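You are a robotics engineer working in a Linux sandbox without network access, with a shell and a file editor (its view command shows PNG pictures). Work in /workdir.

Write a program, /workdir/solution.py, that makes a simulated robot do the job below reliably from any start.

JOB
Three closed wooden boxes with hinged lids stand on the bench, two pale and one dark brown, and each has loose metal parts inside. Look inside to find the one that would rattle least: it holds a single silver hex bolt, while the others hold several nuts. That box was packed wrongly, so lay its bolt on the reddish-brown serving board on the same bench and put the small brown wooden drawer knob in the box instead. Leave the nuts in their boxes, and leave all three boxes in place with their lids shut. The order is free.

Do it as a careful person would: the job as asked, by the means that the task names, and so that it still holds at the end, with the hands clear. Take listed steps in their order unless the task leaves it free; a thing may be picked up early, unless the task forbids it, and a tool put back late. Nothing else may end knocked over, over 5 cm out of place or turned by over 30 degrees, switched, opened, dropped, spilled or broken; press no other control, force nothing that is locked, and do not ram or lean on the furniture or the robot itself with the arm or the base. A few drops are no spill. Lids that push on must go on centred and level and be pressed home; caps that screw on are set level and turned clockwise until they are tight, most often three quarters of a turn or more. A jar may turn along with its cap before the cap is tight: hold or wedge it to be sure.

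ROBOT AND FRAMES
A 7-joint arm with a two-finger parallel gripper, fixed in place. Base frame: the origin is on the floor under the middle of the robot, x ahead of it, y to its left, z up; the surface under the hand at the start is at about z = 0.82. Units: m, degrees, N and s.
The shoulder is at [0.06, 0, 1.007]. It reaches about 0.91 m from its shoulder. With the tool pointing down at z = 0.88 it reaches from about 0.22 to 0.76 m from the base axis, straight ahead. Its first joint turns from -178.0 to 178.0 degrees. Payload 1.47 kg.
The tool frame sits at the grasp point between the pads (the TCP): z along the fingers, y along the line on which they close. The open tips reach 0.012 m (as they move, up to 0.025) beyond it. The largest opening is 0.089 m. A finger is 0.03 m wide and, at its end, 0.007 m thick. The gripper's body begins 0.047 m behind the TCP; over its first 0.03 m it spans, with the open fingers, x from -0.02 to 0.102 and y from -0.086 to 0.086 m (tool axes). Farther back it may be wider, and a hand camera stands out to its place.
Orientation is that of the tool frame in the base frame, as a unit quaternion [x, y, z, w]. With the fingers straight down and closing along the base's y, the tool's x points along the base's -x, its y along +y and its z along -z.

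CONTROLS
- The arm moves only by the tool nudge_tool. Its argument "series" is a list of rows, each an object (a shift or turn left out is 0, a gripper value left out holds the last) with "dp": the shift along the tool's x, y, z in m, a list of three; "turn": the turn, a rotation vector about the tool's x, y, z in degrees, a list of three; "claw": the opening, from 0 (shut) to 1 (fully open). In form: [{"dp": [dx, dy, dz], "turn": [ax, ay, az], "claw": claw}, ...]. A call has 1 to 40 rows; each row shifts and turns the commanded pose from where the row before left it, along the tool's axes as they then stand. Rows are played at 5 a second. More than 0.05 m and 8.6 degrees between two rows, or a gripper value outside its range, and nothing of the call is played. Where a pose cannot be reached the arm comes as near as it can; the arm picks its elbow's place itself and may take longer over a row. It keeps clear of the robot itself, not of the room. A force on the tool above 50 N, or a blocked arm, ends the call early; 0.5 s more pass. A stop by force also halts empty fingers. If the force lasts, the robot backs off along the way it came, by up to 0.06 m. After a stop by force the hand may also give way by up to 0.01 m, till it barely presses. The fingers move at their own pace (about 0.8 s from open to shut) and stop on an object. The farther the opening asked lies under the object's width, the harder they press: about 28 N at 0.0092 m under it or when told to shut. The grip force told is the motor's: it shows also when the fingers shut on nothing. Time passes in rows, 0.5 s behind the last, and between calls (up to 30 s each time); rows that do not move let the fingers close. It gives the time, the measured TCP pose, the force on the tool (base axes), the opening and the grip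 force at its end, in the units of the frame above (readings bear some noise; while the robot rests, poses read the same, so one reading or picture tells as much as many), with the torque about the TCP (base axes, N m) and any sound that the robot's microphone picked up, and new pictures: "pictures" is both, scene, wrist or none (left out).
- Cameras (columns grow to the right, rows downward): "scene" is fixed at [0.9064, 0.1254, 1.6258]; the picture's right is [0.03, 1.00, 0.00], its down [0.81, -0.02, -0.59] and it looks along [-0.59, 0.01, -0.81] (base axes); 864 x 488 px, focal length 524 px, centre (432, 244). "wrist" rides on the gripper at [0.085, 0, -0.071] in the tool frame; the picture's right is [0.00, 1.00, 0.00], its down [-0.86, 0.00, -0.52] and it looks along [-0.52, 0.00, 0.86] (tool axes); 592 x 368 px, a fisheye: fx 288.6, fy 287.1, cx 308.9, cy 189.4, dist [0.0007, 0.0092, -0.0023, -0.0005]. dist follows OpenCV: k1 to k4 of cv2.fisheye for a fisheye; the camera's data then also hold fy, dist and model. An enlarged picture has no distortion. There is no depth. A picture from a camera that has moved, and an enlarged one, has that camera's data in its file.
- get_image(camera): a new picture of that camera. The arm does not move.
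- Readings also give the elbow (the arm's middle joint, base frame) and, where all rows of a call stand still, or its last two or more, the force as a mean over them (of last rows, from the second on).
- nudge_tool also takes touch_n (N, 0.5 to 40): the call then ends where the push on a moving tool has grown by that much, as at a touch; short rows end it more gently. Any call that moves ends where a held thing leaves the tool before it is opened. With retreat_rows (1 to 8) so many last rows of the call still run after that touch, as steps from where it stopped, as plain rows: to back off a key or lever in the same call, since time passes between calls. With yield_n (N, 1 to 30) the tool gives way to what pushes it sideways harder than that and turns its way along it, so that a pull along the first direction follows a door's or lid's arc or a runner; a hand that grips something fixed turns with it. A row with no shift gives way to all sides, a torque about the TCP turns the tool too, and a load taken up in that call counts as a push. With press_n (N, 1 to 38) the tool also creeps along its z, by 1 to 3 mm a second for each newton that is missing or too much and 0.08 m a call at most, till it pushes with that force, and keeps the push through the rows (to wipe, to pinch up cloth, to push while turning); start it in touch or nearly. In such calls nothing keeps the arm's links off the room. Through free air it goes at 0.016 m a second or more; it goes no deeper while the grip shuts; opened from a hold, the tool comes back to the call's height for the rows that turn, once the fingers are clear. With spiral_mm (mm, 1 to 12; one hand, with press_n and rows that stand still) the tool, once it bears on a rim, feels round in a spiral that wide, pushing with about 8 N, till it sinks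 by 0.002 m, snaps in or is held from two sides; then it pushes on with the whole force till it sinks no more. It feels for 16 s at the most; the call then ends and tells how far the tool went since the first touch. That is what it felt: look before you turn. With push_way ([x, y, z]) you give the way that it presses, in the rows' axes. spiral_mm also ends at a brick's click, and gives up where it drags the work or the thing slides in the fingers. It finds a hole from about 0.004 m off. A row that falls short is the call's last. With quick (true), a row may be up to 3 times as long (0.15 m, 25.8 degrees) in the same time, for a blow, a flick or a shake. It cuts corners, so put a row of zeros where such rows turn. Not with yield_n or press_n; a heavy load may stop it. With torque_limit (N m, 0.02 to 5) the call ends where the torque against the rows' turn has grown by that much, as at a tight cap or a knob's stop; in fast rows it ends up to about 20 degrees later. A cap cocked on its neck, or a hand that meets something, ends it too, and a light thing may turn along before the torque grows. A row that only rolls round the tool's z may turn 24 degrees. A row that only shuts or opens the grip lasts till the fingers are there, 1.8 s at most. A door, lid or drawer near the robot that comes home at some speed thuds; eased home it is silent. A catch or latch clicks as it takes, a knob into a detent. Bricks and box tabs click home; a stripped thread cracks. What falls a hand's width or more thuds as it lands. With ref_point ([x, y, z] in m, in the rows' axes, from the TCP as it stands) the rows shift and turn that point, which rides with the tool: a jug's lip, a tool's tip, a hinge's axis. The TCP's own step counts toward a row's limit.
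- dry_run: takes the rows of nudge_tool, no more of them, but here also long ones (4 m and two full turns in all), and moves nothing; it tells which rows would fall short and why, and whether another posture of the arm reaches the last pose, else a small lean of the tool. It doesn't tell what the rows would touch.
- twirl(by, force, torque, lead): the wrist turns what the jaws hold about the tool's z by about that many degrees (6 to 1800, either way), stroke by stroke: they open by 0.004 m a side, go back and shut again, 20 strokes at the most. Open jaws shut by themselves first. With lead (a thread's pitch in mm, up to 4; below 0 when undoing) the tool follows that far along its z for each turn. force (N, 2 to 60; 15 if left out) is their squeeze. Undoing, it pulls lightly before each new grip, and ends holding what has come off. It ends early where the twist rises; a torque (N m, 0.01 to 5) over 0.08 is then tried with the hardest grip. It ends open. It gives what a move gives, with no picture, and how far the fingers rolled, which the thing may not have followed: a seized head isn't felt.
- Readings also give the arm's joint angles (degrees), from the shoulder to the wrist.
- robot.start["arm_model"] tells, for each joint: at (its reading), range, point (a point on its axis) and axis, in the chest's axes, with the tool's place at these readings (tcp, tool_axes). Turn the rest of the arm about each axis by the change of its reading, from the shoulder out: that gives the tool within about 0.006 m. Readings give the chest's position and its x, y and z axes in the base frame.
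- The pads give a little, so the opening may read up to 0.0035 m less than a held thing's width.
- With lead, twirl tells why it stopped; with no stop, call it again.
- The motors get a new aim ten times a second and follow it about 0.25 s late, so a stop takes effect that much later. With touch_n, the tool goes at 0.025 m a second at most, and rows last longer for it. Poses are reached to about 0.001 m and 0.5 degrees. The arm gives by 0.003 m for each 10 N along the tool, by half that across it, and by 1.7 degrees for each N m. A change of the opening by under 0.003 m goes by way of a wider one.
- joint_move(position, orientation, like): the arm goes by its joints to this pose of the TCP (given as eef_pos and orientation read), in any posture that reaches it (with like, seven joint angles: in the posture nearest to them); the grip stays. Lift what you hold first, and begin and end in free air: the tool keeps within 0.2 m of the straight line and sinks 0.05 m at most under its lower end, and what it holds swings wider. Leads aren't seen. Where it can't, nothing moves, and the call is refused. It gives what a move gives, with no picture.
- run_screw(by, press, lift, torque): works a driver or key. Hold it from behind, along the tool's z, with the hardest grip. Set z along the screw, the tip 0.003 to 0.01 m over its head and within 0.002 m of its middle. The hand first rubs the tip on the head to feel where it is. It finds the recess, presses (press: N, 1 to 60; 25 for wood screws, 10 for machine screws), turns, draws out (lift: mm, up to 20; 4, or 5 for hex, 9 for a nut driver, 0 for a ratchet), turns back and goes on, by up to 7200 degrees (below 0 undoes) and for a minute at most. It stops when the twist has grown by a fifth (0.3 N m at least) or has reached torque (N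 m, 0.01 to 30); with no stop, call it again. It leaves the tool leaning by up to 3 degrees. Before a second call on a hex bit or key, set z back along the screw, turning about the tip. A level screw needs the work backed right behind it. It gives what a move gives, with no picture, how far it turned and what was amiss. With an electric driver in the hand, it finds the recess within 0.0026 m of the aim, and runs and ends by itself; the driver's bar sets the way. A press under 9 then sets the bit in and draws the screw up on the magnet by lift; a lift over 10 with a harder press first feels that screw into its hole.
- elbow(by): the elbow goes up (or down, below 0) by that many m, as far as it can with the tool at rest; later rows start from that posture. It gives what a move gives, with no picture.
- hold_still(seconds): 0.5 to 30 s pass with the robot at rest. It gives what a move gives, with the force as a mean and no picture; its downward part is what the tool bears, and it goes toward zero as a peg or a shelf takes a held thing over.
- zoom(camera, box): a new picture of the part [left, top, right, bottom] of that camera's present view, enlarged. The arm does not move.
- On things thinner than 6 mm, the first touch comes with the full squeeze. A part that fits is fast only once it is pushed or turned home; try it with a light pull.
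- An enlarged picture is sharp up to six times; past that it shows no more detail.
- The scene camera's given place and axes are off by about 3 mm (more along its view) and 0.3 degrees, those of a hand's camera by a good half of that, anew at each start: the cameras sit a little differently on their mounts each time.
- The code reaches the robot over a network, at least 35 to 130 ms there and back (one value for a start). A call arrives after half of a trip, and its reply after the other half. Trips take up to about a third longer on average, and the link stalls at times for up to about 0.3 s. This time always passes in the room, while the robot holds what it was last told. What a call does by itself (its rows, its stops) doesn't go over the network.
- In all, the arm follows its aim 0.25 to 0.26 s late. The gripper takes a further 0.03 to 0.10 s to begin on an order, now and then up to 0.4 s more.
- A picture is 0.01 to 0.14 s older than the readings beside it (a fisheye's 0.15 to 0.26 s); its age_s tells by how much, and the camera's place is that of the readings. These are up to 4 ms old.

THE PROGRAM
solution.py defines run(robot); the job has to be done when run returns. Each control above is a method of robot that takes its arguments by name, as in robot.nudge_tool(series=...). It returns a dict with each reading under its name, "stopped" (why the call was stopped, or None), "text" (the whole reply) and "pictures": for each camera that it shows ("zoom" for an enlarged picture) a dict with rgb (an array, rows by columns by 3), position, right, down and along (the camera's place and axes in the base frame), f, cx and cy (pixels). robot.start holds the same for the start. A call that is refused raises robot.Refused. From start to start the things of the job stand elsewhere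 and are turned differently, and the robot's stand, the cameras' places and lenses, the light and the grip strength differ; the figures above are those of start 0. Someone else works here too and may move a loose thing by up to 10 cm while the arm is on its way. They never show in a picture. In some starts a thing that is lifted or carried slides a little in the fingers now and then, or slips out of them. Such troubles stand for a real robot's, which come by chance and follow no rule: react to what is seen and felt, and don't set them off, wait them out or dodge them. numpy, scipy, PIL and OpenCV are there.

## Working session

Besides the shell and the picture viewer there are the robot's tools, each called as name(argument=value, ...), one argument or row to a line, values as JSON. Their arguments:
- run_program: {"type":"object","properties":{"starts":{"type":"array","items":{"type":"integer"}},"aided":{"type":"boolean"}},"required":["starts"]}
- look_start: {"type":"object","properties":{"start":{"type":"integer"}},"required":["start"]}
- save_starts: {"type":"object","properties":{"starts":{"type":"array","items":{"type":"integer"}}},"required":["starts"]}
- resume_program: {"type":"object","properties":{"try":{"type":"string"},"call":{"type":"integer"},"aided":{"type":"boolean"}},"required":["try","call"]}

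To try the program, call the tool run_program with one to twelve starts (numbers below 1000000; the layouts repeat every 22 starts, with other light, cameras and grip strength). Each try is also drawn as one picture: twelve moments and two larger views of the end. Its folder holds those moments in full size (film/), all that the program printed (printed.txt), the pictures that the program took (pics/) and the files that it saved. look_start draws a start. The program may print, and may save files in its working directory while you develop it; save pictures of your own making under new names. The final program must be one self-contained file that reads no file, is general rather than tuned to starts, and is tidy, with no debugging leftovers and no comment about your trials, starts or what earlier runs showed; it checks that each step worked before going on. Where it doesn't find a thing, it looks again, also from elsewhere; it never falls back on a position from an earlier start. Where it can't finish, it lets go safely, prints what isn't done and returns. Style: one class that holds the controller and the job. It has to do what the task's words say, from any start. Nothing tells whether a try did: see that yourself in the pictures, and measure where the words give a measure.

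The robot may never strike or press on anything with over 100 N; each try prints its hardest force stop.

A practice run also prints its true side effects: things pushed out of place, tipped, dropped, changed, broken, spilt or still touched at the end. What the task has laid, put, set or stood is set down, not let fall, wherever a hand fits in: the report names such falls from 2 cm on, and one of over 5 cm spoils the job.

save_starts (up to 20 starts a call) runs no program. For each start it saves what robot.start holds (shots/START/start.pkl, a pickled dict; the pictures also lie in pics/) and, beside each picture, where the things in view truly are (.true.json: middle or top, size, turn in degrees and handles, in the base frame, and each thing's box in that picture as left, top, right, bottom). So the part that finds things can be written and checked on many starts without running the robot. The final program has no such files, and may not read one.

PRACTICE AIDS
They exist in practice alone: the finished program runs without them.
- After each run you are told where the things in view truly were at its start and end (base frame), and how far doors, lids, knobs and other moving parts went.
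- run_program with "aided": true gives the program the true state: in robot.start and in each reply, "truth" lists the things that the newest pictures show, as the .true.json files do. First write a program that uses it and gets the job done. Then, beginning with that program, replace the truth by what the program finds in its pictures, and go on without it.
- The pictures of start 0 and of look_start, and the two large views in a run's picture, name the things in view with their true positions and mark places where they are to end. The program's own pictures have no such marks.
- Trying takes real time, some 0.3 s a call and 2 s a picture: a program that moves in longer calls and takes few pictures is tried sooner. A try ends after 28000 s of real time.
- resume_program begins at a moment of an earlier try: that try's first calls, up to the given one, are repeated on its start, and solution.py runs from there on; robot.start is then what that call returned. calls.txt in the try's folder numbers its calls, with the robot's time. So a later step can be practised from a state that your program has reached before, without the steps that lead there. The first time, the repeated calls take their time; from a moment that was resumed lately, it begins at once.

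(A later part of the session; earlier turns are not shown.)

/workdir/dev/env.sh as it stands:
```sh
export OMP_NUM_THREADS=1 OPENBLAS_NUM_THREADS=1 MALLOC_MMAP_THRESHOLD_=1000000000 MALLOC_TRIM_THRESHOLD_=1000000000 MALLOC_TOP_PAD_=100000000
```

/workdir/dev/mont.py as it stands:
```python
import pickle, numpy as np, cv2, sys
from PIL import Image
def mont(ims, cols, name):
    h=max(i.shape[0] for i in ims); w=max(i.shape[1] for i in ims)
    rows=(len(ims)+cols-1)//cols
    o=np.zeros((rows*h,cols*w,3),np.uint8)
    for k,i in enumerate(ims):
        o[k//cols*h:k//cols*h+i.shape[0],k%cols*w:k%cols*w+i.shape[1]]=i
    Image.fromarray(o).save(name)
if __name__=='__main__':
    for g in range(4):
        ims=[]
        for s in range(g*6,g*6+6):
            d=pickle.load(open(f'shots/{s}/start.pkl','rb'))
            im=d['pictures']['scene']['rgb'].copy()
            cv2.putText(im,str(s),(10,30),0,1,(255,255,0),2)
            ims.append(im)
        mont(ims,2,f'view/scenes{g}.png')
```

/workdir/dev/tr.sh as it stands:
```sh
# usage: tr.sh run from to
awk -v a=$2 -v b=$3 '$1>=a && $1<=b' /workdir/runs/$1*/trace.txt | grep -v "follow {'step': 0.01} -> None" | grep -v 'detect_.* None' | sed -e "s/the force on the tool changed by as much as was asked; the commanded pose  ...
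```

run_program(
  starts=[10,18,25,27,33,35,41,7],
)

```text
start 10: the program ran to its end; ended at 267 s after 145 calls; force stops 0; side effects: none; picture: runs/022_start10/film.png
truly, at the start (base frame, m): hinged box lid middle [0.469, 0.22, 0.886], turned to -0.0 degrees (shut 0.0, open 100.0); serving board middle [0.632, 0.01, 0.828], turned -105.0 degrees; drawer knob middle [0.593, 0.174, 0.837], turned -63.0 degrees; hinged box lid middle [0.469, 0.44, 0.886], turned to -0.0 degrees (shut 0.0, open 100.0); hinged box middle [0.47, 0.44, 0.85], turned -90.0 degrees; hinged box middle [0.47, 0.22, 0.85], turned -90.0 degrees
truly, at the end (base frame, m): hinged box lid middle [0.468, 0.221, 0.886], turned to -0.0 degrees (shut 0.0, open 100.0); hex bolt middle [0.608, 0.016, 0.841], turned -115.0 degrees; serving board middle [0.632, 0.01, 0.828], turned -105.0 degrees; hinged box middle [0.47, 0.221, 0.85], turned -90.0 degrees; hinged box lid middle [0.469, 0.44, 0.886], turned to -0.0 degrees (shut 0.0, open 100.0); hinged box middle [0.47, 0.44, 0.85], turned -90.0 degrees; hinged box lid middle [0.669, 0.39, 0.886], turned to -0.0 degrees (shut 0.0, open 100.0); hinged box middle [0.67, 0.39, 0.85], turned -90.0 degrees
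truly, parts that move: hinged box lid turns from 0 (shut) to 100 (open) degrees: -0 at the start, -0 to -0 on the way, -0 at the end; hinged box lid turns from 0 (shut) to 100 (open) degrees: -0 at the start, -0 to -0 on the way, -0 at the end; hinged box lid turns from 0 (shut) to 100 (open) degrees: -0 at the start, -0 to -0 on the way, -0 at the end; third bench vice jaw slides from 0 (shut) to 60 (open) mm: 6 at the start, 6 to 6 on the way, 6 at the end; third bench vice handle turns from 0 (shut) to 5400 (open) degrees: 540 at the start, 540 to 540 on the way, 540 at the end; hinged box lid turns from 0 (shut) to 100 (open) degrees: 97.3 at the start, 97.3 to 97.4 on the way, 97.4 at the end; hinged box lid turns from 0 (shut) to 100 (open) degrees: 97.3 at the start, -0 to 97.3 on the way, -0 at the end
dropped knob [0.567 0.03  0.904]
Trouble: the knob slipped out of the fingers
dropped knob [0.494 0.049 0.922]
Trouble: the knob slipped out of the fingers
The job is done.
t 266.8 wall 339

start 18: the program ran to its end; ended at 307 s after 159 calls; force stops 0; side effects: none; picture: runs/022_start18/film.png
truly, at the start (base frame, m): hinged box lid middle [0.419, 0.27, 0.886], turned to -0.0 degrees (shut 0.0, open 100.0); serving board middle [0.621, 0.153, 0.828], turned 8.0 degrees; drawer knob middle [0.529, 0.389, 0.837], turned 21.0 degrees; serving board middle [0.533, -0.16, 0.828], turned -71.0 degrees; third bench vice jaw middle [0.296, -0.06, 0.788], slid to 0.006 (shut 0.0, open 0.06); third bench vice handle middle [0.248, -0.06, 0.78], turned to 540.0 degrees (shut 0.0, open 5400.0)
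truly, at the end (base frame, m): hinged box lid middle [0.421, 0.274, 0.886], turned to -0.0 degrees (shut 0.0, open 100.0); hex bolt middle [0.624, 0.129, 0.841], turned -118.0 degrees; serving board middle [0.621, 0.153, 0.828], turned 8.0 degrees; hinged box middle [0.423, 0.274, 0.85], turned -91.0 degrees; hinged box lid middle [0.419, 0.49, 0.886], turned to -0.0 degrees (shut 0.0, open 100.0); hinged box lid middle [0.619, 0.44, 0.886], turned to -0.0 degrees (shut 0.0, open 100.0); hinged box middle [0.42, 0.49, 0.85], turned -90.0 degrees; hinged box middle [0.62, 0.44, 0.85], turned -90.0 degrees
truly, parts that move: hinged box lid turns from 0 (shut) to 100 (open) degrees: -0 at the start, -0 to -0 on the way, -0 at the end; third bench vice jaw slides from 0 (shut) to 60 (open) mm: 6 at the start, 6 to 6 on the way, 6 at the end; third bench vice handle turns from 0 (shut) to 5400 (open) degrees: 540 at the start, 540 to 540 on the way, 540 at the end; hinged box lid turns from 0 (shut) to 100 (open) degrees: -0 at the start, -0 to -0 on the way, -0 at the end; hinged box lid turns from 0 (shut) to 100 (open) degrees: -0 at the start, -0 to -0 on the way, -0 at the end; hinged box lid turns from 0 (shut) to 100 (open) degrees: -0 at the start, -0 to -0 on the way, -0 at the end; hinged box lid turns from 0 (shut) to 100 (open) degrees: 97.4 at the start, 97.2 to 97.4 on the way, 97.3 at the end; hinged box lid turns from 0 (shut) to 100 (open) degrees: 97.3 at the start, 97.3 to 97.3 on the way, 97.3 at the end
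dropped knob [0.508 0.123 0.896]
Trouble: the knob slipped out of the fingers
dropped knob [0.42  0.097 0.889]
Trouble: the knob slipped out of the fingers
The job is done.
t 306.9 wall 375

start 25: the program ran to its end; ended at 290 s after 161 calls; force stops 0; side effects: none; picture: runs/022_start25/film.png
truly, at the start (base frame, m): hinged box lid middle [0.419, 0.27, 0.886], turned to -0.0 degrees (shut 0.0, open 100.0); serving board middle [0.574, 0.086, 0.828], turned 80.0 degrees; drawer knob middle [0.537, 0.306, 0.837], turned 13.0 degrees; serving board middle [0.533, -0.16, 0.828], turned -71.0 degrees; third bench vice jaw middle [0.296, -0.06, 0.788], slid to 0.006 (shut 0.0, open 0.06)
truly, at the end (base frame, m): hinged box lid middle [0.425, 0.269, 0.886], turned to -0.0 degrees (shut 0.0, open 100.0); hex bolt middle [0.597, 0.083, 0.841], turned -119.0 degrees; serving board middle [0.574, 0.086, 0.828], turned 80.0 degrees; drawer knob middle [0.596, 0.25, 0.837], turned 48.0 degrees; hinged box middle [0.427, 0.269, 0.85], turned -91.0 degrees; hinged box lid middle [0.419, 0.49, 0.886], turned to -0.0 degrees (shut 0.0, open 100.0); hinged box lid middle [0.619, 0.44, 0.886], turned to -0.0 degrees (shut 0.0, open 100.0); hinged box middle [0.42, 0.49, 0.85], turned -90.0 degrees; hinged box middle [0.62, 0.44, 0.85], turned -90.0 degrees
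truly, parts that move: hinged box lid turns from 0 (shut) to 100 (open) degrees: -0 at the start, -0 to -0 on the way, -0 at the end; third bench vice jaw slides from 0 (shut) to 60 (open) mm: 6 at the start, 6 to 6 on the way, 6 at the end; hinged box lid turns from 0 (shut) to 100 (open) degrees: -0 at the start, -0 to -0 on the way, -0 at the end; hinged box lid turns from 0 (shut) to 100 (open) degrees: -0 at the start, -0 to -0 on the way, -0 at the end; hinged box lid turns from 0 (shut) to 100 (open) degrees: -0 at the start, -0 to -0 on the way, -0 at the end; third bench vice handle turns from 0 (shut) to 5400 (open) degrees: 540 at the start, 540 to 540 on the way, 540 at the end; hinged box lid turns from 0 (shut) to 100 (open) degrees: 98.1 at the start, 98 to 98.1 on the way, 98.1 at the end; hinged box lid turns from 0 (shut) to 100 (open) degrees: 98 at the start, 98 to 98 on the way, 98 at the end
Trouble: the fingers did not get hold of the knob
dropped knob [0.554 0.29  0.909]
Trouble: the knob slipped out of the fingers
dropped knob [0.57  0.283 0.872]
Trouble: the arm was stopped on its way (dropped)
Trouble: the knob did not come to rest at the height expected
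Trouble: the knob did not come to rest at the height expected
Trouble: the knob did not come to rest at the height expected
Trouble: the knob did not come to rest at the height expected
Not done: putting the knob in the box.
t 289.6 wall 343

start 27: the program ran to its end; ended at 263 s after 148 calls; force stops 0; side effects: none; picture: runs/022_start27/film.png
truly, at the start (base frame, m): hinged box lid middle [0.419, 0.27, 0.886], turned to -0.0 degrees (shut 0.0, open 100.0); serving board middle [0.547, 0.041, 0.828], turned -92.0 degrees; drawer knob middle [0.512, 0.292, 0.837], turned 166.0 degrees; hinged box middle [0.42, 0.27, 0.85], turned -90.0 degrees; serving board middle [0.533, -0.16, 0.828], turned -71.0 degrees; third bench vice jaw middle [0.296, -0.06, 0.788], slid to 0.006 (shut 0.0, open 0.06); third bench vice handle middle [0.248, -0.06, 0.78], turned to 540.0 degrees (shut 0.0, open 5400.0)
truly, at the end (base frame, m): hinged box lid middle [0.428, 0.274, 0.886], turned to -0.0 degrees (shut 0.0, open 100.0); hex bolt middle [0.522, 0.045, 0.841], turned -118.0 degrees; serving board middle [0.547, 0.041, 0.828], turned -92.0 degrees; hinged box middle [0.43, 0.274, 0.85], turned -90.0 degrees; hinged box lid middle [0.419, 0.49, 0.886], turned to -0.0 degrees (shut 0.0, open 100.0); hinged box lid middle [0.619, 0.44, 0.886], turned to -0.0 degrees (shut 0.0, open 100.0); hinged box middle [0.42, 0.49, 0.85], turned -90.0 degrees; hinged box middle [0.62, 0.44, 0.85], turned -90.0 degrees
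truly, parts that move: hinged box lid turns from 0 (shut) to 100 (open) degrees: -0 at the start, -0 to 98.3 on the way, -0 at the end; third bench vice jaw slides from 0 (shut) to 60 (open) mm: 6 at the start, 6 to 6 on the way, 6 at the end; third bench vice handle turns from 0 (shut) to 5400 (open) degrees: 540 at the start, 540 to 540 on the way, 540 at the end; hinged box lid turns from 0 (shut) to 100 (open) degrees: -0 at the start, -0 to -0 on the way, -0 at the end; hinged box lid turns from 0 (shut) to 100 (open) degrees: -0 at the start, -0 to -0 on the way, -0 at the end; hinged box lid turns from 0 (shut) to 100 (open) degrees: -0 at the start, -0 to -0 on the way, -0 at the end; hinged box lid turns from 0 (shut) to 100 (open) degrees: 98.3 at the start, -0 to 98.3 on the way, -0 at the end; hinged box lid turns from 0 (shut) to 100 (open) degrees: -0 at the start, -0 to -0 on the way, -0 at the end
dropped knob [0.553 0.272 0.884]
Trouble: the knob slipped out of the fingers
dropped knob [0.6   0.223 0.882]
Trouble: the knob slipped out of the fingers
The job is done.
t 263.4 wall 314

start 33: the program ran to its end; ended at 319 s after 179 calls; force stops 0; side effects: none; picture: runs/022_start33/film.png
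truly, at the start (base frame, m): hinged box lid middle [0.469, 0.27, 0.886], turned to -0.0 degrees (shut 0.0, open 100.0); serving board middle [0.66, 0.08, 0.828], turned 77.0 degrees; drawer knob middle [0.618, 0.281, 0.837], turned -60.0 degrees; third bench vice jaw middle [0.346, -0.06, 0.788], slid to 0.006 (shut 0.0, open 0.06); third bench vice handle middle [0.298, -0.06, 0.78], turned to 540.0 degrees (shut 0.0, open 5400.0); hinged box middle [0.47, 0.27, 0.85], turned -90.0 degrees; serving board middle [0.583, -0.16, 0.828], turned -71.0 degrees
truly, at the end (base frame, m): hinged box lid middle [0.472, 0.272, 0.886], turned to -0.0 degrees (shut 0.0, open 100.0); hex bolt middle [0.681, 0.073, 0.841], turned -119.0 degrees; serving board middle [0.66, 0.08, 0.828], turned 77.0 degrees; hinged box middle [0.473, 0.272, 0.85], turned -91.0 degrees; hinged box lid middle [0.469, 0.49, 0.886], turned to -0.0 degrees (shut 0.0, open 100.0); hinged box middle [0.47, 0.49, 0.85], turned -90.0 degrees; hinged box lid middle [0.669, 0.44, 0.886], turned to -0.0 degrees (shut 0.0, open 100.0); hinged box middle [0.67, 0.44, 0.85], turned -90.0 degrees
truly, parts that move: hinged box lid turns from 0 (shut) to 100 (open) degrees: -0 at the start, -0 to 96.9 on the way, 96.9 at the end; third bench vice jaw slides from 0 (shut) to 60 (open) mm: 6 at the start, 6 to 6 on the way, 6 at the end; third bench vice handle turns from 0 (shut) to 5400 (open) degrees: 540 at the start, 540 to 540 on the way, 540 at the end; hinged box lid turns from 0 (shut) to 100 (open) degrees: -0 at the start, -0 to -0 on the way, -0 at the end; hinged box lid turns from 0 (shut) to 100 (open) degrees: -0 at the start, -0 to -0 on the way, -0 at the end; hinged box lid turns from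 0 (shut) to 100 (open) degrees: -0 at the start, -0 to -0 on the way, -0 at the end; hinged box lid turns from 0 (shut) to 100 (open) degrees: 97.3 at the start, 97.3 to 97.3 on the way, 97.3 at the end; hinged box lid turns from 0 (shut) to 100 (open) degrees: 97.2 at the start, 97.2 to 97.2 on the way, 97.2 at the end
dropped knob [0.45  0.2   0.942]
Trouble: the knob slipped out of the fingers
dropped knob [0.524 0.015 0.877]
Trouble: the knob slipped out of the fingers
Trouble: the fingers did not get hold of the knob
The job is done.
t 319.4 wall 379

start 35: the program ran to its end; ended at 175 s after 104 calls; force stops 0; side effects: knob was dropped, not set down; drawer knob was let fall 7 cm into its place; picture: runs/022_start35/film.png
truly, at the start (base frame, m): hinged box lid middle [0.419, 0.32, 0.886], turned to -0.0 degrees (shut 0.0, open 100.0); serving board middle [0.522, 0.117, 0.828], turned -75.0 degrees; drawer knob middle [0.552, 0.245, 0.837], turned 140.0 degrees; third bench vice jaw middle [0.296, -0.01, 0.788], slid to 0.006 (shut 0.0, open 0.06); hinged box middle [0.42, 0.32, 0.85], turned -90.0 degrees; serving board middle [0.533, -0.11, 0.828], turned -71.0 degrees; third bench vice handle middle [0.248, -0.01, 0.78], turned to 540.0 degrees (shut 0.0, open 5400.0)
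truly, at the end (base frame, m): hinged box lid middle [0.424, 0.321, 0.886], turned to -0.0 degrees (shut 0.0, open 100.0); hex bolt middle [0.5, 0.114, 0.841], turned -119.0 degrees; serving board middle [0.522, 0.117, 0.828], turned -75.0 degrees; hinged box middle [0.425, 0.321, 0.85], turned -91.0 degrees; hinged box lid middle [0.419, 0.54, 0.886], turned to -0.0 degrees (shut 0.0, open 100.0); hinged box lid middle [0.619, 0.49, 0.886], turned to -0.0 degrees (shut 0.0, open 100.0); hinged box middle [0.42, 0.54, 0.85], turned -90.0 degrees; third bench vice jaw middle [0.296, -0.01, 0.788], slid to 0.006 (shut 0.0, open 0.06); hinged box middle [0.62, 0.49, 0.85], turned -90.0 degrees
truly, parts that move: hinged box lid turns from 0 (shut) to 100 (open) degrees: -0 at the start, -0 to 98.8 on the way, -0 at the end; third bench vice jaw slides from 0 (shut) to 60 (open) mm: 6 at the start, 6 to 6 on the way, 6 at the end; third bench vice handle turns from 0 (shut) to 5400 (open) degrees: 540 at the start, 540 to 540 on the way, 540 at the end; hinged box lid turns from 0 (shut) to 100 (open) degrees: -0 at the start, -0 to -0 on the way, -0 at the end; hinged box lid turns from 0 (shut) to 100 (open) degrees: -0 at the start, -0 to -0 on the way, -0 at the end; hinged box lid turns from 0 (shut) to 100 (open) degrees: -0 at the start, -0 to -0 on the way, -0 at the end; hinged box lid turns from 0 (shut) to 100 (open) degrees: 98.4 at the start, 98.4 to 98.4 on the way, 98.4 at the end; hinged box lid turns from 0 (shut) to 100 (open) degrees: 98.7 at the start, 98.7 to 99 on the way, 99 at the end
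dropped knob [0.415 0.32  0.939]
Trouble: the knob slipped out of the fingers
dropped knob [0.416 0.322 0.932]
Trouble: the knob slipped out of the fingers
The job is done.
t 174.5 wall 227

start 41: the program ran to its end; ended at 312 s after 172 calls; force stops 0; side effects: none; picture: runs/022_start41/film.png
truly, at the start (base frame, m): hinged box lid middle [0.469, 0.22, 0.886], turned to -0.0 degrees (shut 0.0, open 100.0); serving board middle [0.483, 0.026, 0.828], turned 98.0 degrees; drawer knob middle [0.69, 0.129, 0.837], turned 127.0 degrees; third bench vice jaw middle [0.346, -0.11, 0.788], slid to 0.006 (shut 0.0, open 0.06); third bench vice handle middle [0.298, -0.11, 0.78], turned to 540.0 degrees (shut 0.0, open 5400.0); serving board middle [0.583, -0.21, 0.828], turned -71.0 degrees
truly, at the end (base frame, m): hinged box lid middle [0.47, 0.217, 0.886], turned to -0.0 degrees (shut 0.0, open 100.0); hex bolt middle [0.504, 0.032, 0.841], turned -119.0 degrees; serving board middle [0.483, 0.026, 0.828], turned 98.0 degrees; hinged box middle [0.471, 0.217, 0.85], turned -89.0 degrees; hinged box lid middle [0.469, 0.44, 0.886], turned to -0.0 degrees (shut 0.0, open 100.0); hinged box middle [0.47, 0.44, 0.85], turned -90.0 degrees; hinged box lid middle [0.669, 0.39, 0.886], turned to -0.0 degrees (shut 0.0, open 100.0); hinged box middle [0.67, 0.39, 0.85], turned -90.0 degrees
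truly, parts that move: hinged box lid turns from 0 (shut) to 100 (open) degrees: -0 at the start, -0 to 97.3 on the way, -0 at the end; third bench vice jaw slides from 0 (shut) to 60 (open) mm: 6 at the start, 6 to 6 on the way, 6 at the end; third bench vice handle turns from 0 (shut) to 5400 (open) degrees: 540 at the start, 540 to 540 on the way, 540 at the end; hinged box lid turns from 0 (shut) to 100 (open) degrees: -0 at the start, -0 to -0 on the way, -0 at the end; hinged box lid turns from 0 (shut) to 100 (open) degrees: -0 at the start, -0 to -0 on the way, -0 at the end; hinged box lid turns from 0 (shut) to 100 (open) degrees: -0 at the start, -0 to -0 on the way, -0 at the end; hinged box lid turns from 0 (shut) to 100 (open) degrees: 97.2 at the start, 97.2 to 97.4 on the way, 97.4 at the end; hinged box lid turns from 0 (shut) to 100 (open) degrees: 97.2 at the start, 97.2 to 97.2 on the way, 97.2 at the end
dropped knob [0.502 0.053 0.931]
Trouble: the knob slipped out of the fingers
dropped knob [0.488 0.028 0.906]
Trouble: the knob slipped out of the fingers
Passing over something like the knob: the camera cannot get over the place
The job is done.
t 311.9 wall 417

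start 7: the program ran to its end; ended at 430 s after 266 calls; force stops 0; side effects: knob was dropped, not set down; drawer knob was let fall 7 cm into its place; picture: runs/022_start7/film.png
truly, at the start (base frame, m): hinged box lid middle [0.468, 0.32, 0.886], turned to -0.0 degrees (shut 0.0, open 100.0); serving board middle [0.571, 0.131, 0.828], turned -76.0 degrees; drawer knob middle [0.725, 0.317, 0.837], turned -99.0 degrees; hinged box middle [0.47, 0.32, 0.85], turned -90.0 degrees; hinged box lid middle [0.468, 0.54, 0.886], turned to -0.0 degrees (shut 0.0, open 100.0)
truly, at the end (base frame, m): hinged box lid middle [0.468, 0.318, 0.886], turned to -0.0 degrees (shut 0.0, open 100.0); hex bolt middle [0.548, 0.126, 0.841], turned -120.0 degrees; serving board middle [0.571, 0.131, 0.828], turned -76.0 degrees; drawer knob middle [0.484, 0.195, 0.836], turned 9.0 degrees; hinged box middle [0.469, 0.318, 0.85], turned -91.0 degrees; hinged box lid middle [0.468, 0.54, 0.886], turned to -0.0 degrees (shut 0.0, open 100.0); third bench vice jaw middle [0.346, -0.01, 0.788], slid to 0.006 (shut 0.0, open 0.06); hinged box middle [0.47, 0.54, 0.85], turned -90.0 degrees; third bench vice handle middle [0.298, -0.01, 0.78], turned to 540.0 degrees (shut 0.0, open 5400.0); hinged box lid middle [0.668, 0.49, 0.886], turned to -0.0 degrees (shut 0.0, open 100.0)
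truly, parts that move: hinged box lid turns from 0 (shut) to 100 (open) degrees: -0 at the start, -0 to -0 on the way, -0 at the end; hinged box lid turns from 0 (shut) to 100 (open) degrees: -0 at the start, -0 to -0 on the way, -0 at the end; hinged box lid turns from 0 (shut) to 100 (open) degrees: -0 at the start, -0 to -0 on the way, -0 at the end; third bench vice jaw slides from 0 (shut) to 60 (open) mm: 6 at the start, 6 to 6 on the way, 6 at the end; third bench vice handle turns from 0 (shut) to 5400 (open) degrees: 540 at the start, 540 to 540 on the way, 540 at the end; hinged box lid turns from 0 (shut) to 100 (open) degrees: 98.7 at the start, 98.6 to 98.8 on the way, 98.8 at the end; hinged box lid turns from 0 (shut) to 100 (open) degrees: 98.8 at the start, 98.8 to 98.8 on the way, 98.8 at the end; hinged box lid turns from 0 (shut) to 100 (open) degrees: 98.7 at the start, 98.7 to 98.7 on the way, 98.7 at the end
dropped knob [0.461 0.227 0.934]
Trouble: the knob slipped out of the fingers
Trouble: the knob was not found
Trouble: the knob was not found
Trouble: the knob was not found
Trouble: the knob was not found
Trouble: the knob was not found
Not done: putting the knob in the box.
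t 430.1 wall 611
```

```bash
cd /workdir && . dev/env.sh && sh dev/tr.sh 022_start25 150 250 220 | grep -v "route\|measure_box\|detect_" | sed 's/ J=.*err/ err/; s/ J=.*//'; echo; sh dev/tr.sh 022_start7 90 175 220 | grep -v "route\|measure_box" | sed 's/ J=.*//'; cat dev/show.py; grep -n "zoom\|get_image" runs/022_start7/calls.txt | sed -n 20,34p; ls runs/022_start7/pics | grep png | sed -n 22,36p
```

```text
150.0 follow {} p=[0.5096,0.3797,0.9854] F=[0.0,-0.2,0.1] w=0.0889/0.0 err=[ 0.6 0.5 -0.6]
150.0 spot True {name:knob,at:[0.51,0.391,0.82],angle:0.0}
150.0 choose_grip None
150.0 choose_grip None
157.5 follow {} p=[0.4423,0.2709,1.0295] F=[-1.0,0.0,0.1] w=0.0889/0.1 err=[-1.1 -0.6 0.5]
159.1 follow {} p=[0.467,0.2723,1.0555] F=[0.1,0.1,-0.7] w=0.0549/0.1 err=[ 0.5 1.6 -0. ]
161.2 follow {touch_n:8.0} p=[0.4798,0.271,1.0171] F=[0.2,-0.2,1.0] w=0.0549/0.1 err=[-0.2 0.4 -0.8]
162.4 set_opening {} p=[0.4798,0.2711,1.0172] F=[-0.3,0.1,0.8] w=0.0404/5.3
169.9 follow {} p=[0.343,0.2705,0.9027] F=[-1.9,-0.7,2.4] w=0.0404/5.8 err=[ 0.6 -1.1 0.2]
171.3 set_opening {} p=[0.3431,0.27,0.9024] F=[-0.5,0.1,-0.1] w=0.0549/0.1
172.5 follow {} p=[0.3336,0.272,0.9452] F=[0.4,-1.0,-0.8] w=0.0549/0.2 err=[-0.5 2.2 -1. ]
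172.5 choose_grip {grip:{yaw:180.0,lean:0,width:0.037,opening:0.062,foot:[0.0,0.0,0.031]},at:[0.51,0.391,0.82],yaw:180.0,gap:0.0082}
179.3 follow {} p=[0.5091,0.3892,0.9527] F=[-0.8,-0.5,-0.3] w=0.0619/0.1 err=[-0.9 -1.8 1.7]
180.1 follow {} p=[0.5107,0.3908,0.9512] F=[-0.6,-0.5,-0.5] w=0.0616/0.0 err=[ 0.7 -0.2 0.2]
180.1 spot True {name:knob,at:[0.508,0.391,0.82],angle:0.0}
185.0 follow {touch_n:6.0} p=[0.5101,0.392,0.8506] F=[0.7,-0.1,0.6] w=0.0616/0.1 err=[ 0.1 1. -0.4]
186.3 set_opening {} p=[0.5103,0.3921,0.8509] F=[0.3,-0.1,0.3] w=0.0368/27.7
187.5 follow {} p=[0.5106,0.3921,0.8814] F=[0.0,-0.2,-0.5] w=0.0368/27.7 err=[0.3 0. 0.5]
191.1 follow {step:0.045} p=[0.5381,0.307,0.9124] F=[-0.1,-0.3,-0.7] w=0.0368/27.8 err=[ 0.6 -0.7 0.2]
193.7 set_opening {} p=[0.5535,0.2901,0.9095] F=[-0.5,0.0,0.1] w=0.0/23.1
194.6 set_opening {} p=[0.5535,0.2901,0.9094] F=[-0.1,0.1,0.2] w=0.0/22.5
195.8 set_opening {} p=[0.5535,0.2901,0.9095] F=[0.7,0.4,-1.1] w=0.0139/0.1
202.4 follow {} p=[0.4187,0.2185,1.1383] F=[-0.6,-0.2,0.1] w=0.0887/0.1 err=[-1.3 -1.5 -1.7]
203.1 follow {} p=[0.42,0.2206,1.1404] F=[0.0,1.0,-0.2] w=0.0887/0.0 err=[0. 0.6 0.4]
205.1 follow {} p=[0.3295,0.2693,0.9406] F=[0.8,0.4,-0.2] w=0.055/0.0 err=[-0.4 -1.6 -0.5]
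208.5 follow {touch_n:8.0} p=[0.3447,0.272,0.9034] F=[0.1,0.4,-0.7] w=0.055/0.0 err=[3.1 1.7 0.9]
209.3 follow {} p=[0.3412,0.2704,0.9028] F=[0.0,-0.4,0.0] w=0.055/0.0 err=[-0.4 0.1 0.3]
210.4 set_opening {} p=[0.3412,0.2704,0.9028] F=[-0.7,-0.1,-0.1] w=0.0399/5.1
216.0 follow {} p=[0.484,0.2682,1.0153] F=[-0.4,1.6,1.6] w=0.0399/5.1 err=[ 0.4 -1.2 -0.4]
217.2 set_opening {} p=[0.4839,0.2681,1.0144] F=[0.4,0.1,0.8] w=0.0549/0.1
218.3 follow {} p=[0.4721,0.2688,1.0563] F=[0.6,-0.5,-0.2] w=0.0549/0.0 err=[-0.1 0.5 -1.1]
219.5 follow {} p=[0.4416,0.2698,1.0285] F=[0.0,-0.2,0.4] w=0.0886/0.0 err=[-0.8 0.1 -0.5]
224.9 follow {} p=[0.5946,0.2664,0.9801] F=[-0.3,0.1,0.2] w=0.0886/0.1 err=[ 0.4 -0.2 0.4]
224.9 spot True {name:knob,at:[0.5385,0.3151,0.82],angle:0.0,grip:{yaw:180.0,lean:0,width:0.0368,opening:0.062,foot:[0.0,0.0,0.031]}}
224.9 choose_grip None
224.9 choose_grip None
230.8 follow {} p=[0.4478,0.2682,1.0291] F=[0.1,0.3,1.3] w=0.0886/0.1 err=[ 0.9 -0.2 0.1]
232.3 follow {} p=[0.4741,0.2707,1.0545] F=[0.3,-0.6,-0.8] w=0.0549/0.1 err=[ 1.6 2.2 -1. ]
233.1 follow {} p=[0.4716,0.2678,1.0555] F=[-0.3,-1.5,0.7] w=0.0549/0.0 err=[-0.9 -0.7 0. ]
235.2 follow {touch_n:8.0} p=[0.4854,0.2673,1.0177] F=[0.3,0.3,-0.4] w=0.0549/0.0 err=[-0.6 -1. -0.1]
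236.4 set_opening {} p=[0.4857,0.2677,1.0179] F=[0.3,-1.7,0.0] w=0.0399/5.1
243.9 follow {} p=[0.3481,0.2712,0.9047] F=[-1.0,0.4,-0.5] w=0.0399/5.5 err=[-0.1 0.9 2.2]
245.1 set_opening {} p=[0.3481,0.2712,0.9047] F=[0.1,-0.7,-0.1] w=0.0548/0.0
246.2 follow {} p=[0.3376,0.2718,0.9489] F=[0.1,-0.7,-0.4] w=0.0548/0.1 err=[-1.4 0.5 0.4]
246.2 choose_grip {grip:{yaw:210.0,lean:0,width:0.037,opening:0.062,foot:[0.0,0.0,0.025]},at:[0.5385,0.3151,0.82],yaw:210.0,gap:0.0071}

98.3 follow {step:0.045} p=[0.465,0.2011,0.9261] F=[0.0,0.6,0.3] w=0.0368/27.6
100.9 set_opening {} p=[0.4614,0.2267,0.9341] F=[0.2,-0.9,-0.3] w=0.0/20.8
101.8 set_opening {} p=[0.4614,0.2267,0.9341] F=[-0.2,-0.2,-0.8] w=0.0/21.0
103.2 set_opening {} p=[0.4614,0.2267,0.9341] F=[0.1,0.0,-0.4] w=0.0139/0.1
104.6 follow {} p=[0.4915,0.3191,1.0286] F=[0.4,-0.1,-0.3] w=0.0881/0.0
108.9 follow {} p=[0.4605,0.1794,0.9784] F=[0.1,0.8,-0.4] w=0.0881/0.1
108.9 spot False {name:knob,at:[0.4614,0.2267,0.82],angle:0.0,grip:{yaw:0.0,lean:8,width:0.0368,opening:0.062,foot:[0.0033,0.0,0.0329]}}
117.5 follow {} p=[0.4942,0.3183,1.0287] F=[0.0,0.8,-0.7] w=0.0881/0.0
117.5 detect_knob {at:[0.5381,0.1552,0.836],angle:0.0,score:0.9379}
121.8 follow {} p=[0.5001,0.1763,1.0797] F=[0.9,0.9,0.1] w=0.0881/0.2
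127.1 follow {} p=[0.6805,0.1533,1.0811] F=[-0.4,0.5,0.7] w=0.0881/0.0
132.8 follow {} p=[0.4832,0.4067,1.0799] F=[0.3,-0.6,0.6] w=0.0881/0.2
133.5 follow {} p=[0.4833,0.4106,1.0795] F=[0.1,0.0,0.0] w=0.0881/0.0
133.5 detect_knob {at:[0.4485,0.2685,0.828],angle:0.0,score:0.917}
139.6 follow {} p=[0.4851,-0.0907,1.0803] F=[0.7,-0.3,0.1] w=0.0881/0.1
140.5 detect_knob {at:[0.482,0.198,0.82],angle:0.0,score:1.1866}
146.6 follow {} p=[0.5036,0.1574,0.9798] F=[0.5,0.1,-0.1] w=0.0881/0.1
148.2 follow {} p=[0.5058,0.1569,0.9789] F=[0.9,-0.1,-0.4] w=0.0881/0.0
148.2 spot False {name:knob,at:[0.4614,0.2267,0.82],angle:0.0,grip:{yaw:0.0,lean:8,width:0.0368,opening:0.062,foot:[0.0033,0.0,0.0329]}}
155.3 follow {} p=[0.6563,0.4097,1.0801] F=[0.6,0.3,0.2] w=0.0881/0.1
160.0 follow {} p=[0.6407,-0.0736,1.0801] F=[-0.8,-0.4,0.4] w=0.0881/0.0
161.6 follow {} p=[0.6395,-0.0732,1.0791] F=[0.2,-0.3,-0.5] w=0.0881/0.0
161.6 detect_knob {at:[0.4805,0.2945,0.828],angle:0.0,score:0.9582}
161.6 detect_knob {at:[0.4981,0.1782,0.836],angle:0.0,score:0.9625}
161.6 detect_knob {at:[0.486,0.198,0.82],angle:0.0,score:1.1104}
167.4 follow {} p=[0.4612,0.1566,0.9814] F=[0.2,-0.4,-0.4] w=0.0881/0.1
168.2 follow {} p=[0.4629,0.1572,0.9796] F=[-0.3,0.3,-0.2] w=0.0881/0.1
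168.2 spot False {name:knob,at:[0.4614,0.2267,0.82],angle:0.0,grip:{yaw:0.0,lean:8,width:0.0368,opening:0.062,foot:[0.0033,0.0,0.0329]}}
170.1 follow {} p=[0.4584,0.1573,0.9794] F=[-0.3,0.2,0.0] w=0.0881/0.0
170.1 spot False {name:knob,at:[0.4614,0.2267,0.82],angle:0.0,grip:{yaw:0.0,lean:8,width:0.0368,opening:0.062,foot:[0.0033,0.0,0.0329]}}
171.8 follow {} p=[0.4631,0.157,0.9797] F=[0.9,0.7,-0.1] w=0.0881/0.0
171.8 spot False {name:knob,at:[0.4614,0.2267,0.82],angle:0.0,grip:{yaw:0.0,lean:8,width:0.0368,opening:0.062,foot:[0.0033,0.0,0.0329]}}
173.5 follow {} p=[0.4742,0.138,0.9953] F=[-0.7,-0.4,-0.2] w=0.0881/0.0
173.5 spot False {name:knob,at:[0.4614,0.2267,0.82],angle:0.0,grip:{yaw:0.0,lean:8,width:0.0368,opening:0.062,foot:[0.0033,0.0,0.0329]}}
import sys,glob; sys.path.insert(0,'/workdir/dev')
from mont import *
run=glob.glob(f'/workdir/runs/{sys.argv[1]}*')[0]; cols=int(sys.argv[2])
fs=sorted(glob.glob(run+'/pics/*.png'))
if len(sys.argv)>3:
    sel=sys.argv[3:]
    fs=[f for k in sel for f in fs if k in f.split('/')[-1]]
ims=[]
for f in fs:
    im=np.array(Image.open(f).convert('RGB'))
    if im.shape[1]>600: im=cv2.resize(im,(592,int(im.shape[0]*592/im.shape[1])),interpolation=cv2.INTER_AREA)
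    cv2.putText(im,f.split('/')[-1][:-4],(5,20),0,0.6,(0,255,255),2); ims.append(im)
mont(ims,cols,'/workdir/view/show.png')
59:59 104.7 s get_image
61:61 109.0 s get_image
62:62 109.1 s zoom
64:64 117.5 s get_image
66:66 121.9 s get_image
68:68 127.2 s get_image
71:71 133.6 s get_image
74:74 140.5 s get_image
77:77 148.2 s get_image
78:78 148.3 s zoom
80:80 155.4 s get_image
84:84 161.7 s get_image
87:87 168.2 s get_image
88:88 168.3 s zoom
90:90 170.1 s get_image
073_wrist.png
076_wrist.png
077_zoom.png
080_wrist.png
082_wrist.png
085_wrist.png
088_wrist.png
092_wrist.png
096_wrist.png
097_zoom.png
099_wrist.png
104_wrist.png
107_wrist.png
108_zoom.png
111_wrist.png
```

```bash
cd /workdir && . dev/env.sh && sh dev/tr.sh 022_start25 246 290 220 | grep -v "measure_box\|detect_" | sed 's/ J=.*err/ err/; s/ J=.*//' ; python dev/show.py 022_start7 3 076_ 077_ 092_ 096_ 097_ 108_
```

```text
246.2 follow {} p=[0.3376,0.2718,0.9489] F=[0.1,-0.7,-0.4] w=0.0548/0.1 err=[-1.4 0.5 0.4]
246.2 choose_grip {grip:{yaw:210.0,lean:0,width:0.037,opening:0.062,foot:[0.0,0.0,0.025]},at:[0.5385,0.3151,0.82],yaw:210.0,gap:0.0071}
246.2 route n=11 top=0.949 [[0.36,0.28,0.95],[0.47,0.3,0.95]]
252.5 follow {} p=[0.5404,0.3135,0.942] F=[-0.2,0.6,-0.6] w=0.0616/0.0 err=[ 1.9 -1.6 -3. ]
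253.3 follow {} p=[0.5375,0.3159,0.9454] F=[-0.3,0.2,0.2] w=0.0616/0.0 err=[-1. 0.8 0.4]
253.3 spot True {name:knob,at:[0.5375,0.3131,0.82],angle:0.0,grip:{yaw:180.0,lean:0,width:0.0368,opening:0.062,foot:[0.0,0.0,0.031]}}
257.9 follow {touch_n:6.0} p=[0.5386,0.3141,0.8505] F=[-0.2,-0.4,0.0] w=0.0616/0.2 err=[ 0.1 -1. -0.5]
260.9 follow {touch_n:3.0} p=[0.5396,0.3149,0.8408] F=[0.6,-0.3,3.1] w=0.0615/0.7 err=[1. 0.8 3.8]
262.8 set_opening {} p=[0.5396,0.3167,0.8445] F=[-2.8,0.6,9.5] w=0.0371/27.9
264.7 follow {} p=[0.5396,0.3148,0.8664] F=[0.4,0.4,0.1] w=0.0371/28.1 err=[ 0. -1.9 -8.1]
264.7 route n=5 top=0.875 [[0.55,0.3,0.87]]
265.8 follow {step:0.045} p=[0.551,0.3022,0.8689] F=[-0.1,-0.6,-0.7] w=0.0371/27.8 err=[-0.7 -0. 0.8]
268.9 set_opening {} p=[0.571,0.2833,0.8723] F=[-0.6,0.0,2.6] w=0.0359/28.0
268.9 route n=3 top=0.875 [[0.58,0.27,0.87]]
270.2 follow {} p=[0.5984,0.2509,0.874] F=[0.4,-0.1,0.0] w=0.0359/27.9 err=[-1.6 -1.1 -1. ]
271.0 follow {} p=[0.5999,0.2524,0.8753] F=[-0.2,0.2,-1.2] w=0.0359/27.8 err=[-0.1 0.4 0.3]
271.0 carry_over {grip:{yaw:210.0,lean:0,width:0.0371,opening:0.062,foot:[0.0,0.0,0.025]},at:[0.6,0.252,0.82],yaw:-150,gap:0.012}
272.0 follow {touch_n:5.0} -> stopped in row 3:TOUCH p=[0.6001,0.2522,0.8724] F=[0.8,-0.6,0.3] w=0.0359/27.8 err=[ 0.1 0.2 17.4]
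272.0 route n=1 top=0.875 [[0.6,0.25,0.88]]
273.2 follow {} p=[0.5991,0.2528,0.8754] F=[-0.9,-0.3,0.6] w=0.0359/27.3 err=[-0.9 0.8 0.4]
273.2 carry_over {grip:{yaw:210.0,lean:0,width:0.0371,opening:0.062,foot:[0.0,0.0,0.025]},at:[0.6,0.252,0.82],yaw:-150,gap:0.012}
274.3 follow {touch_n:5.0} -> stopped in row 3:TOUCH p=[0.5998,0.2535,0.8724] F=[-0.4,-0.5,0.6] w=0.0359/27.9 err=[-0.2 1.5 17.4]
274.3 route n=1 top=0.875 [[0.6,0.25,0.88]]
275.4 follow {} p=[0.5991,0.2526,0.8754] F=[-0.8,0.0,0.4] w=0.0359/28.2 err=[-0.9 0.6 0.4]
275.4 carry_over {grip:{yaw:210.0,lean:0,width:0.0371,opening:0.062,foot:[0.0,0.0,0.025]},at:[0.6,0.252,0.82],yaw:-150,gap:0.012}
276.6 follow {touch_n:5.0} -> stopped in row 3:TOUCH p=[0.599,0.2521,0.8725] F=[-0.2,0.5,0.6] w=0.0359/27.6 err=[-1. 0.1 17.5]
276.6 route n=1 top=0.875 [[0.6,0.25,0.88]]
277.7 follow {} p=[0.6006,0.2513,0.8748] F=[-0.7,0.1,-0.8] w=0.0359/28.0 err=[ 0.6 -0.7 -0.2]
277.7 carry_over {grip:{yaw:210.0,lean:0,width:0.0371,opening:0.062,foot:[0.0,0.0,0.025]},at:[0.6,0.252,0.82],yaw:-150,gap:0.012}
278.8 follow {touch_n:5.0} -> stopped in row 3:TOUCH p=[0.6012,0.2523,0.8724] F=[0.3,0.0,0.5] w=0.0359/28.0 err=[ 1.2 0.3 17.4]
280.0 follow {touch_n:3.0} -> stopped in row 3:TOUCH p=[0.6009,0.2522,0.8724] F=[-0.3,-0.6,0.5] w=0.0359/27.9 err=[-0.3 -0.1 52.4]
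281.5 set_opening {} p=[0.6012,0.2532,0.8726] F=[-0.7,-0.2,-0.4] w=0.0502/0.0
283.1 follow {} p=[0.6025,0.2518,0.9615] F=[1.1,-0.8,-0.6] w=0.0502/0.0 err=[ 1.3 -1.4 -1.1]
283.1 route n=13 top=1.140 [[0.59,0.25,0.98],[0.5,0.23,1.06],[0.42,0.22,1.14]]
288.9 follow {} p=[0.4172,0.2183,1.1386] F=[0.3,0.8,0.5] w=0.0888/0.1 err=[-2.8 -1.7 -1.4]
289.6 follow {} p=[0.4214,0.2201,1.1395] F=[0.8,0.7,-0.7] w=0.0888/0.1 err=[ 1.4 0.1 -0.5]
```

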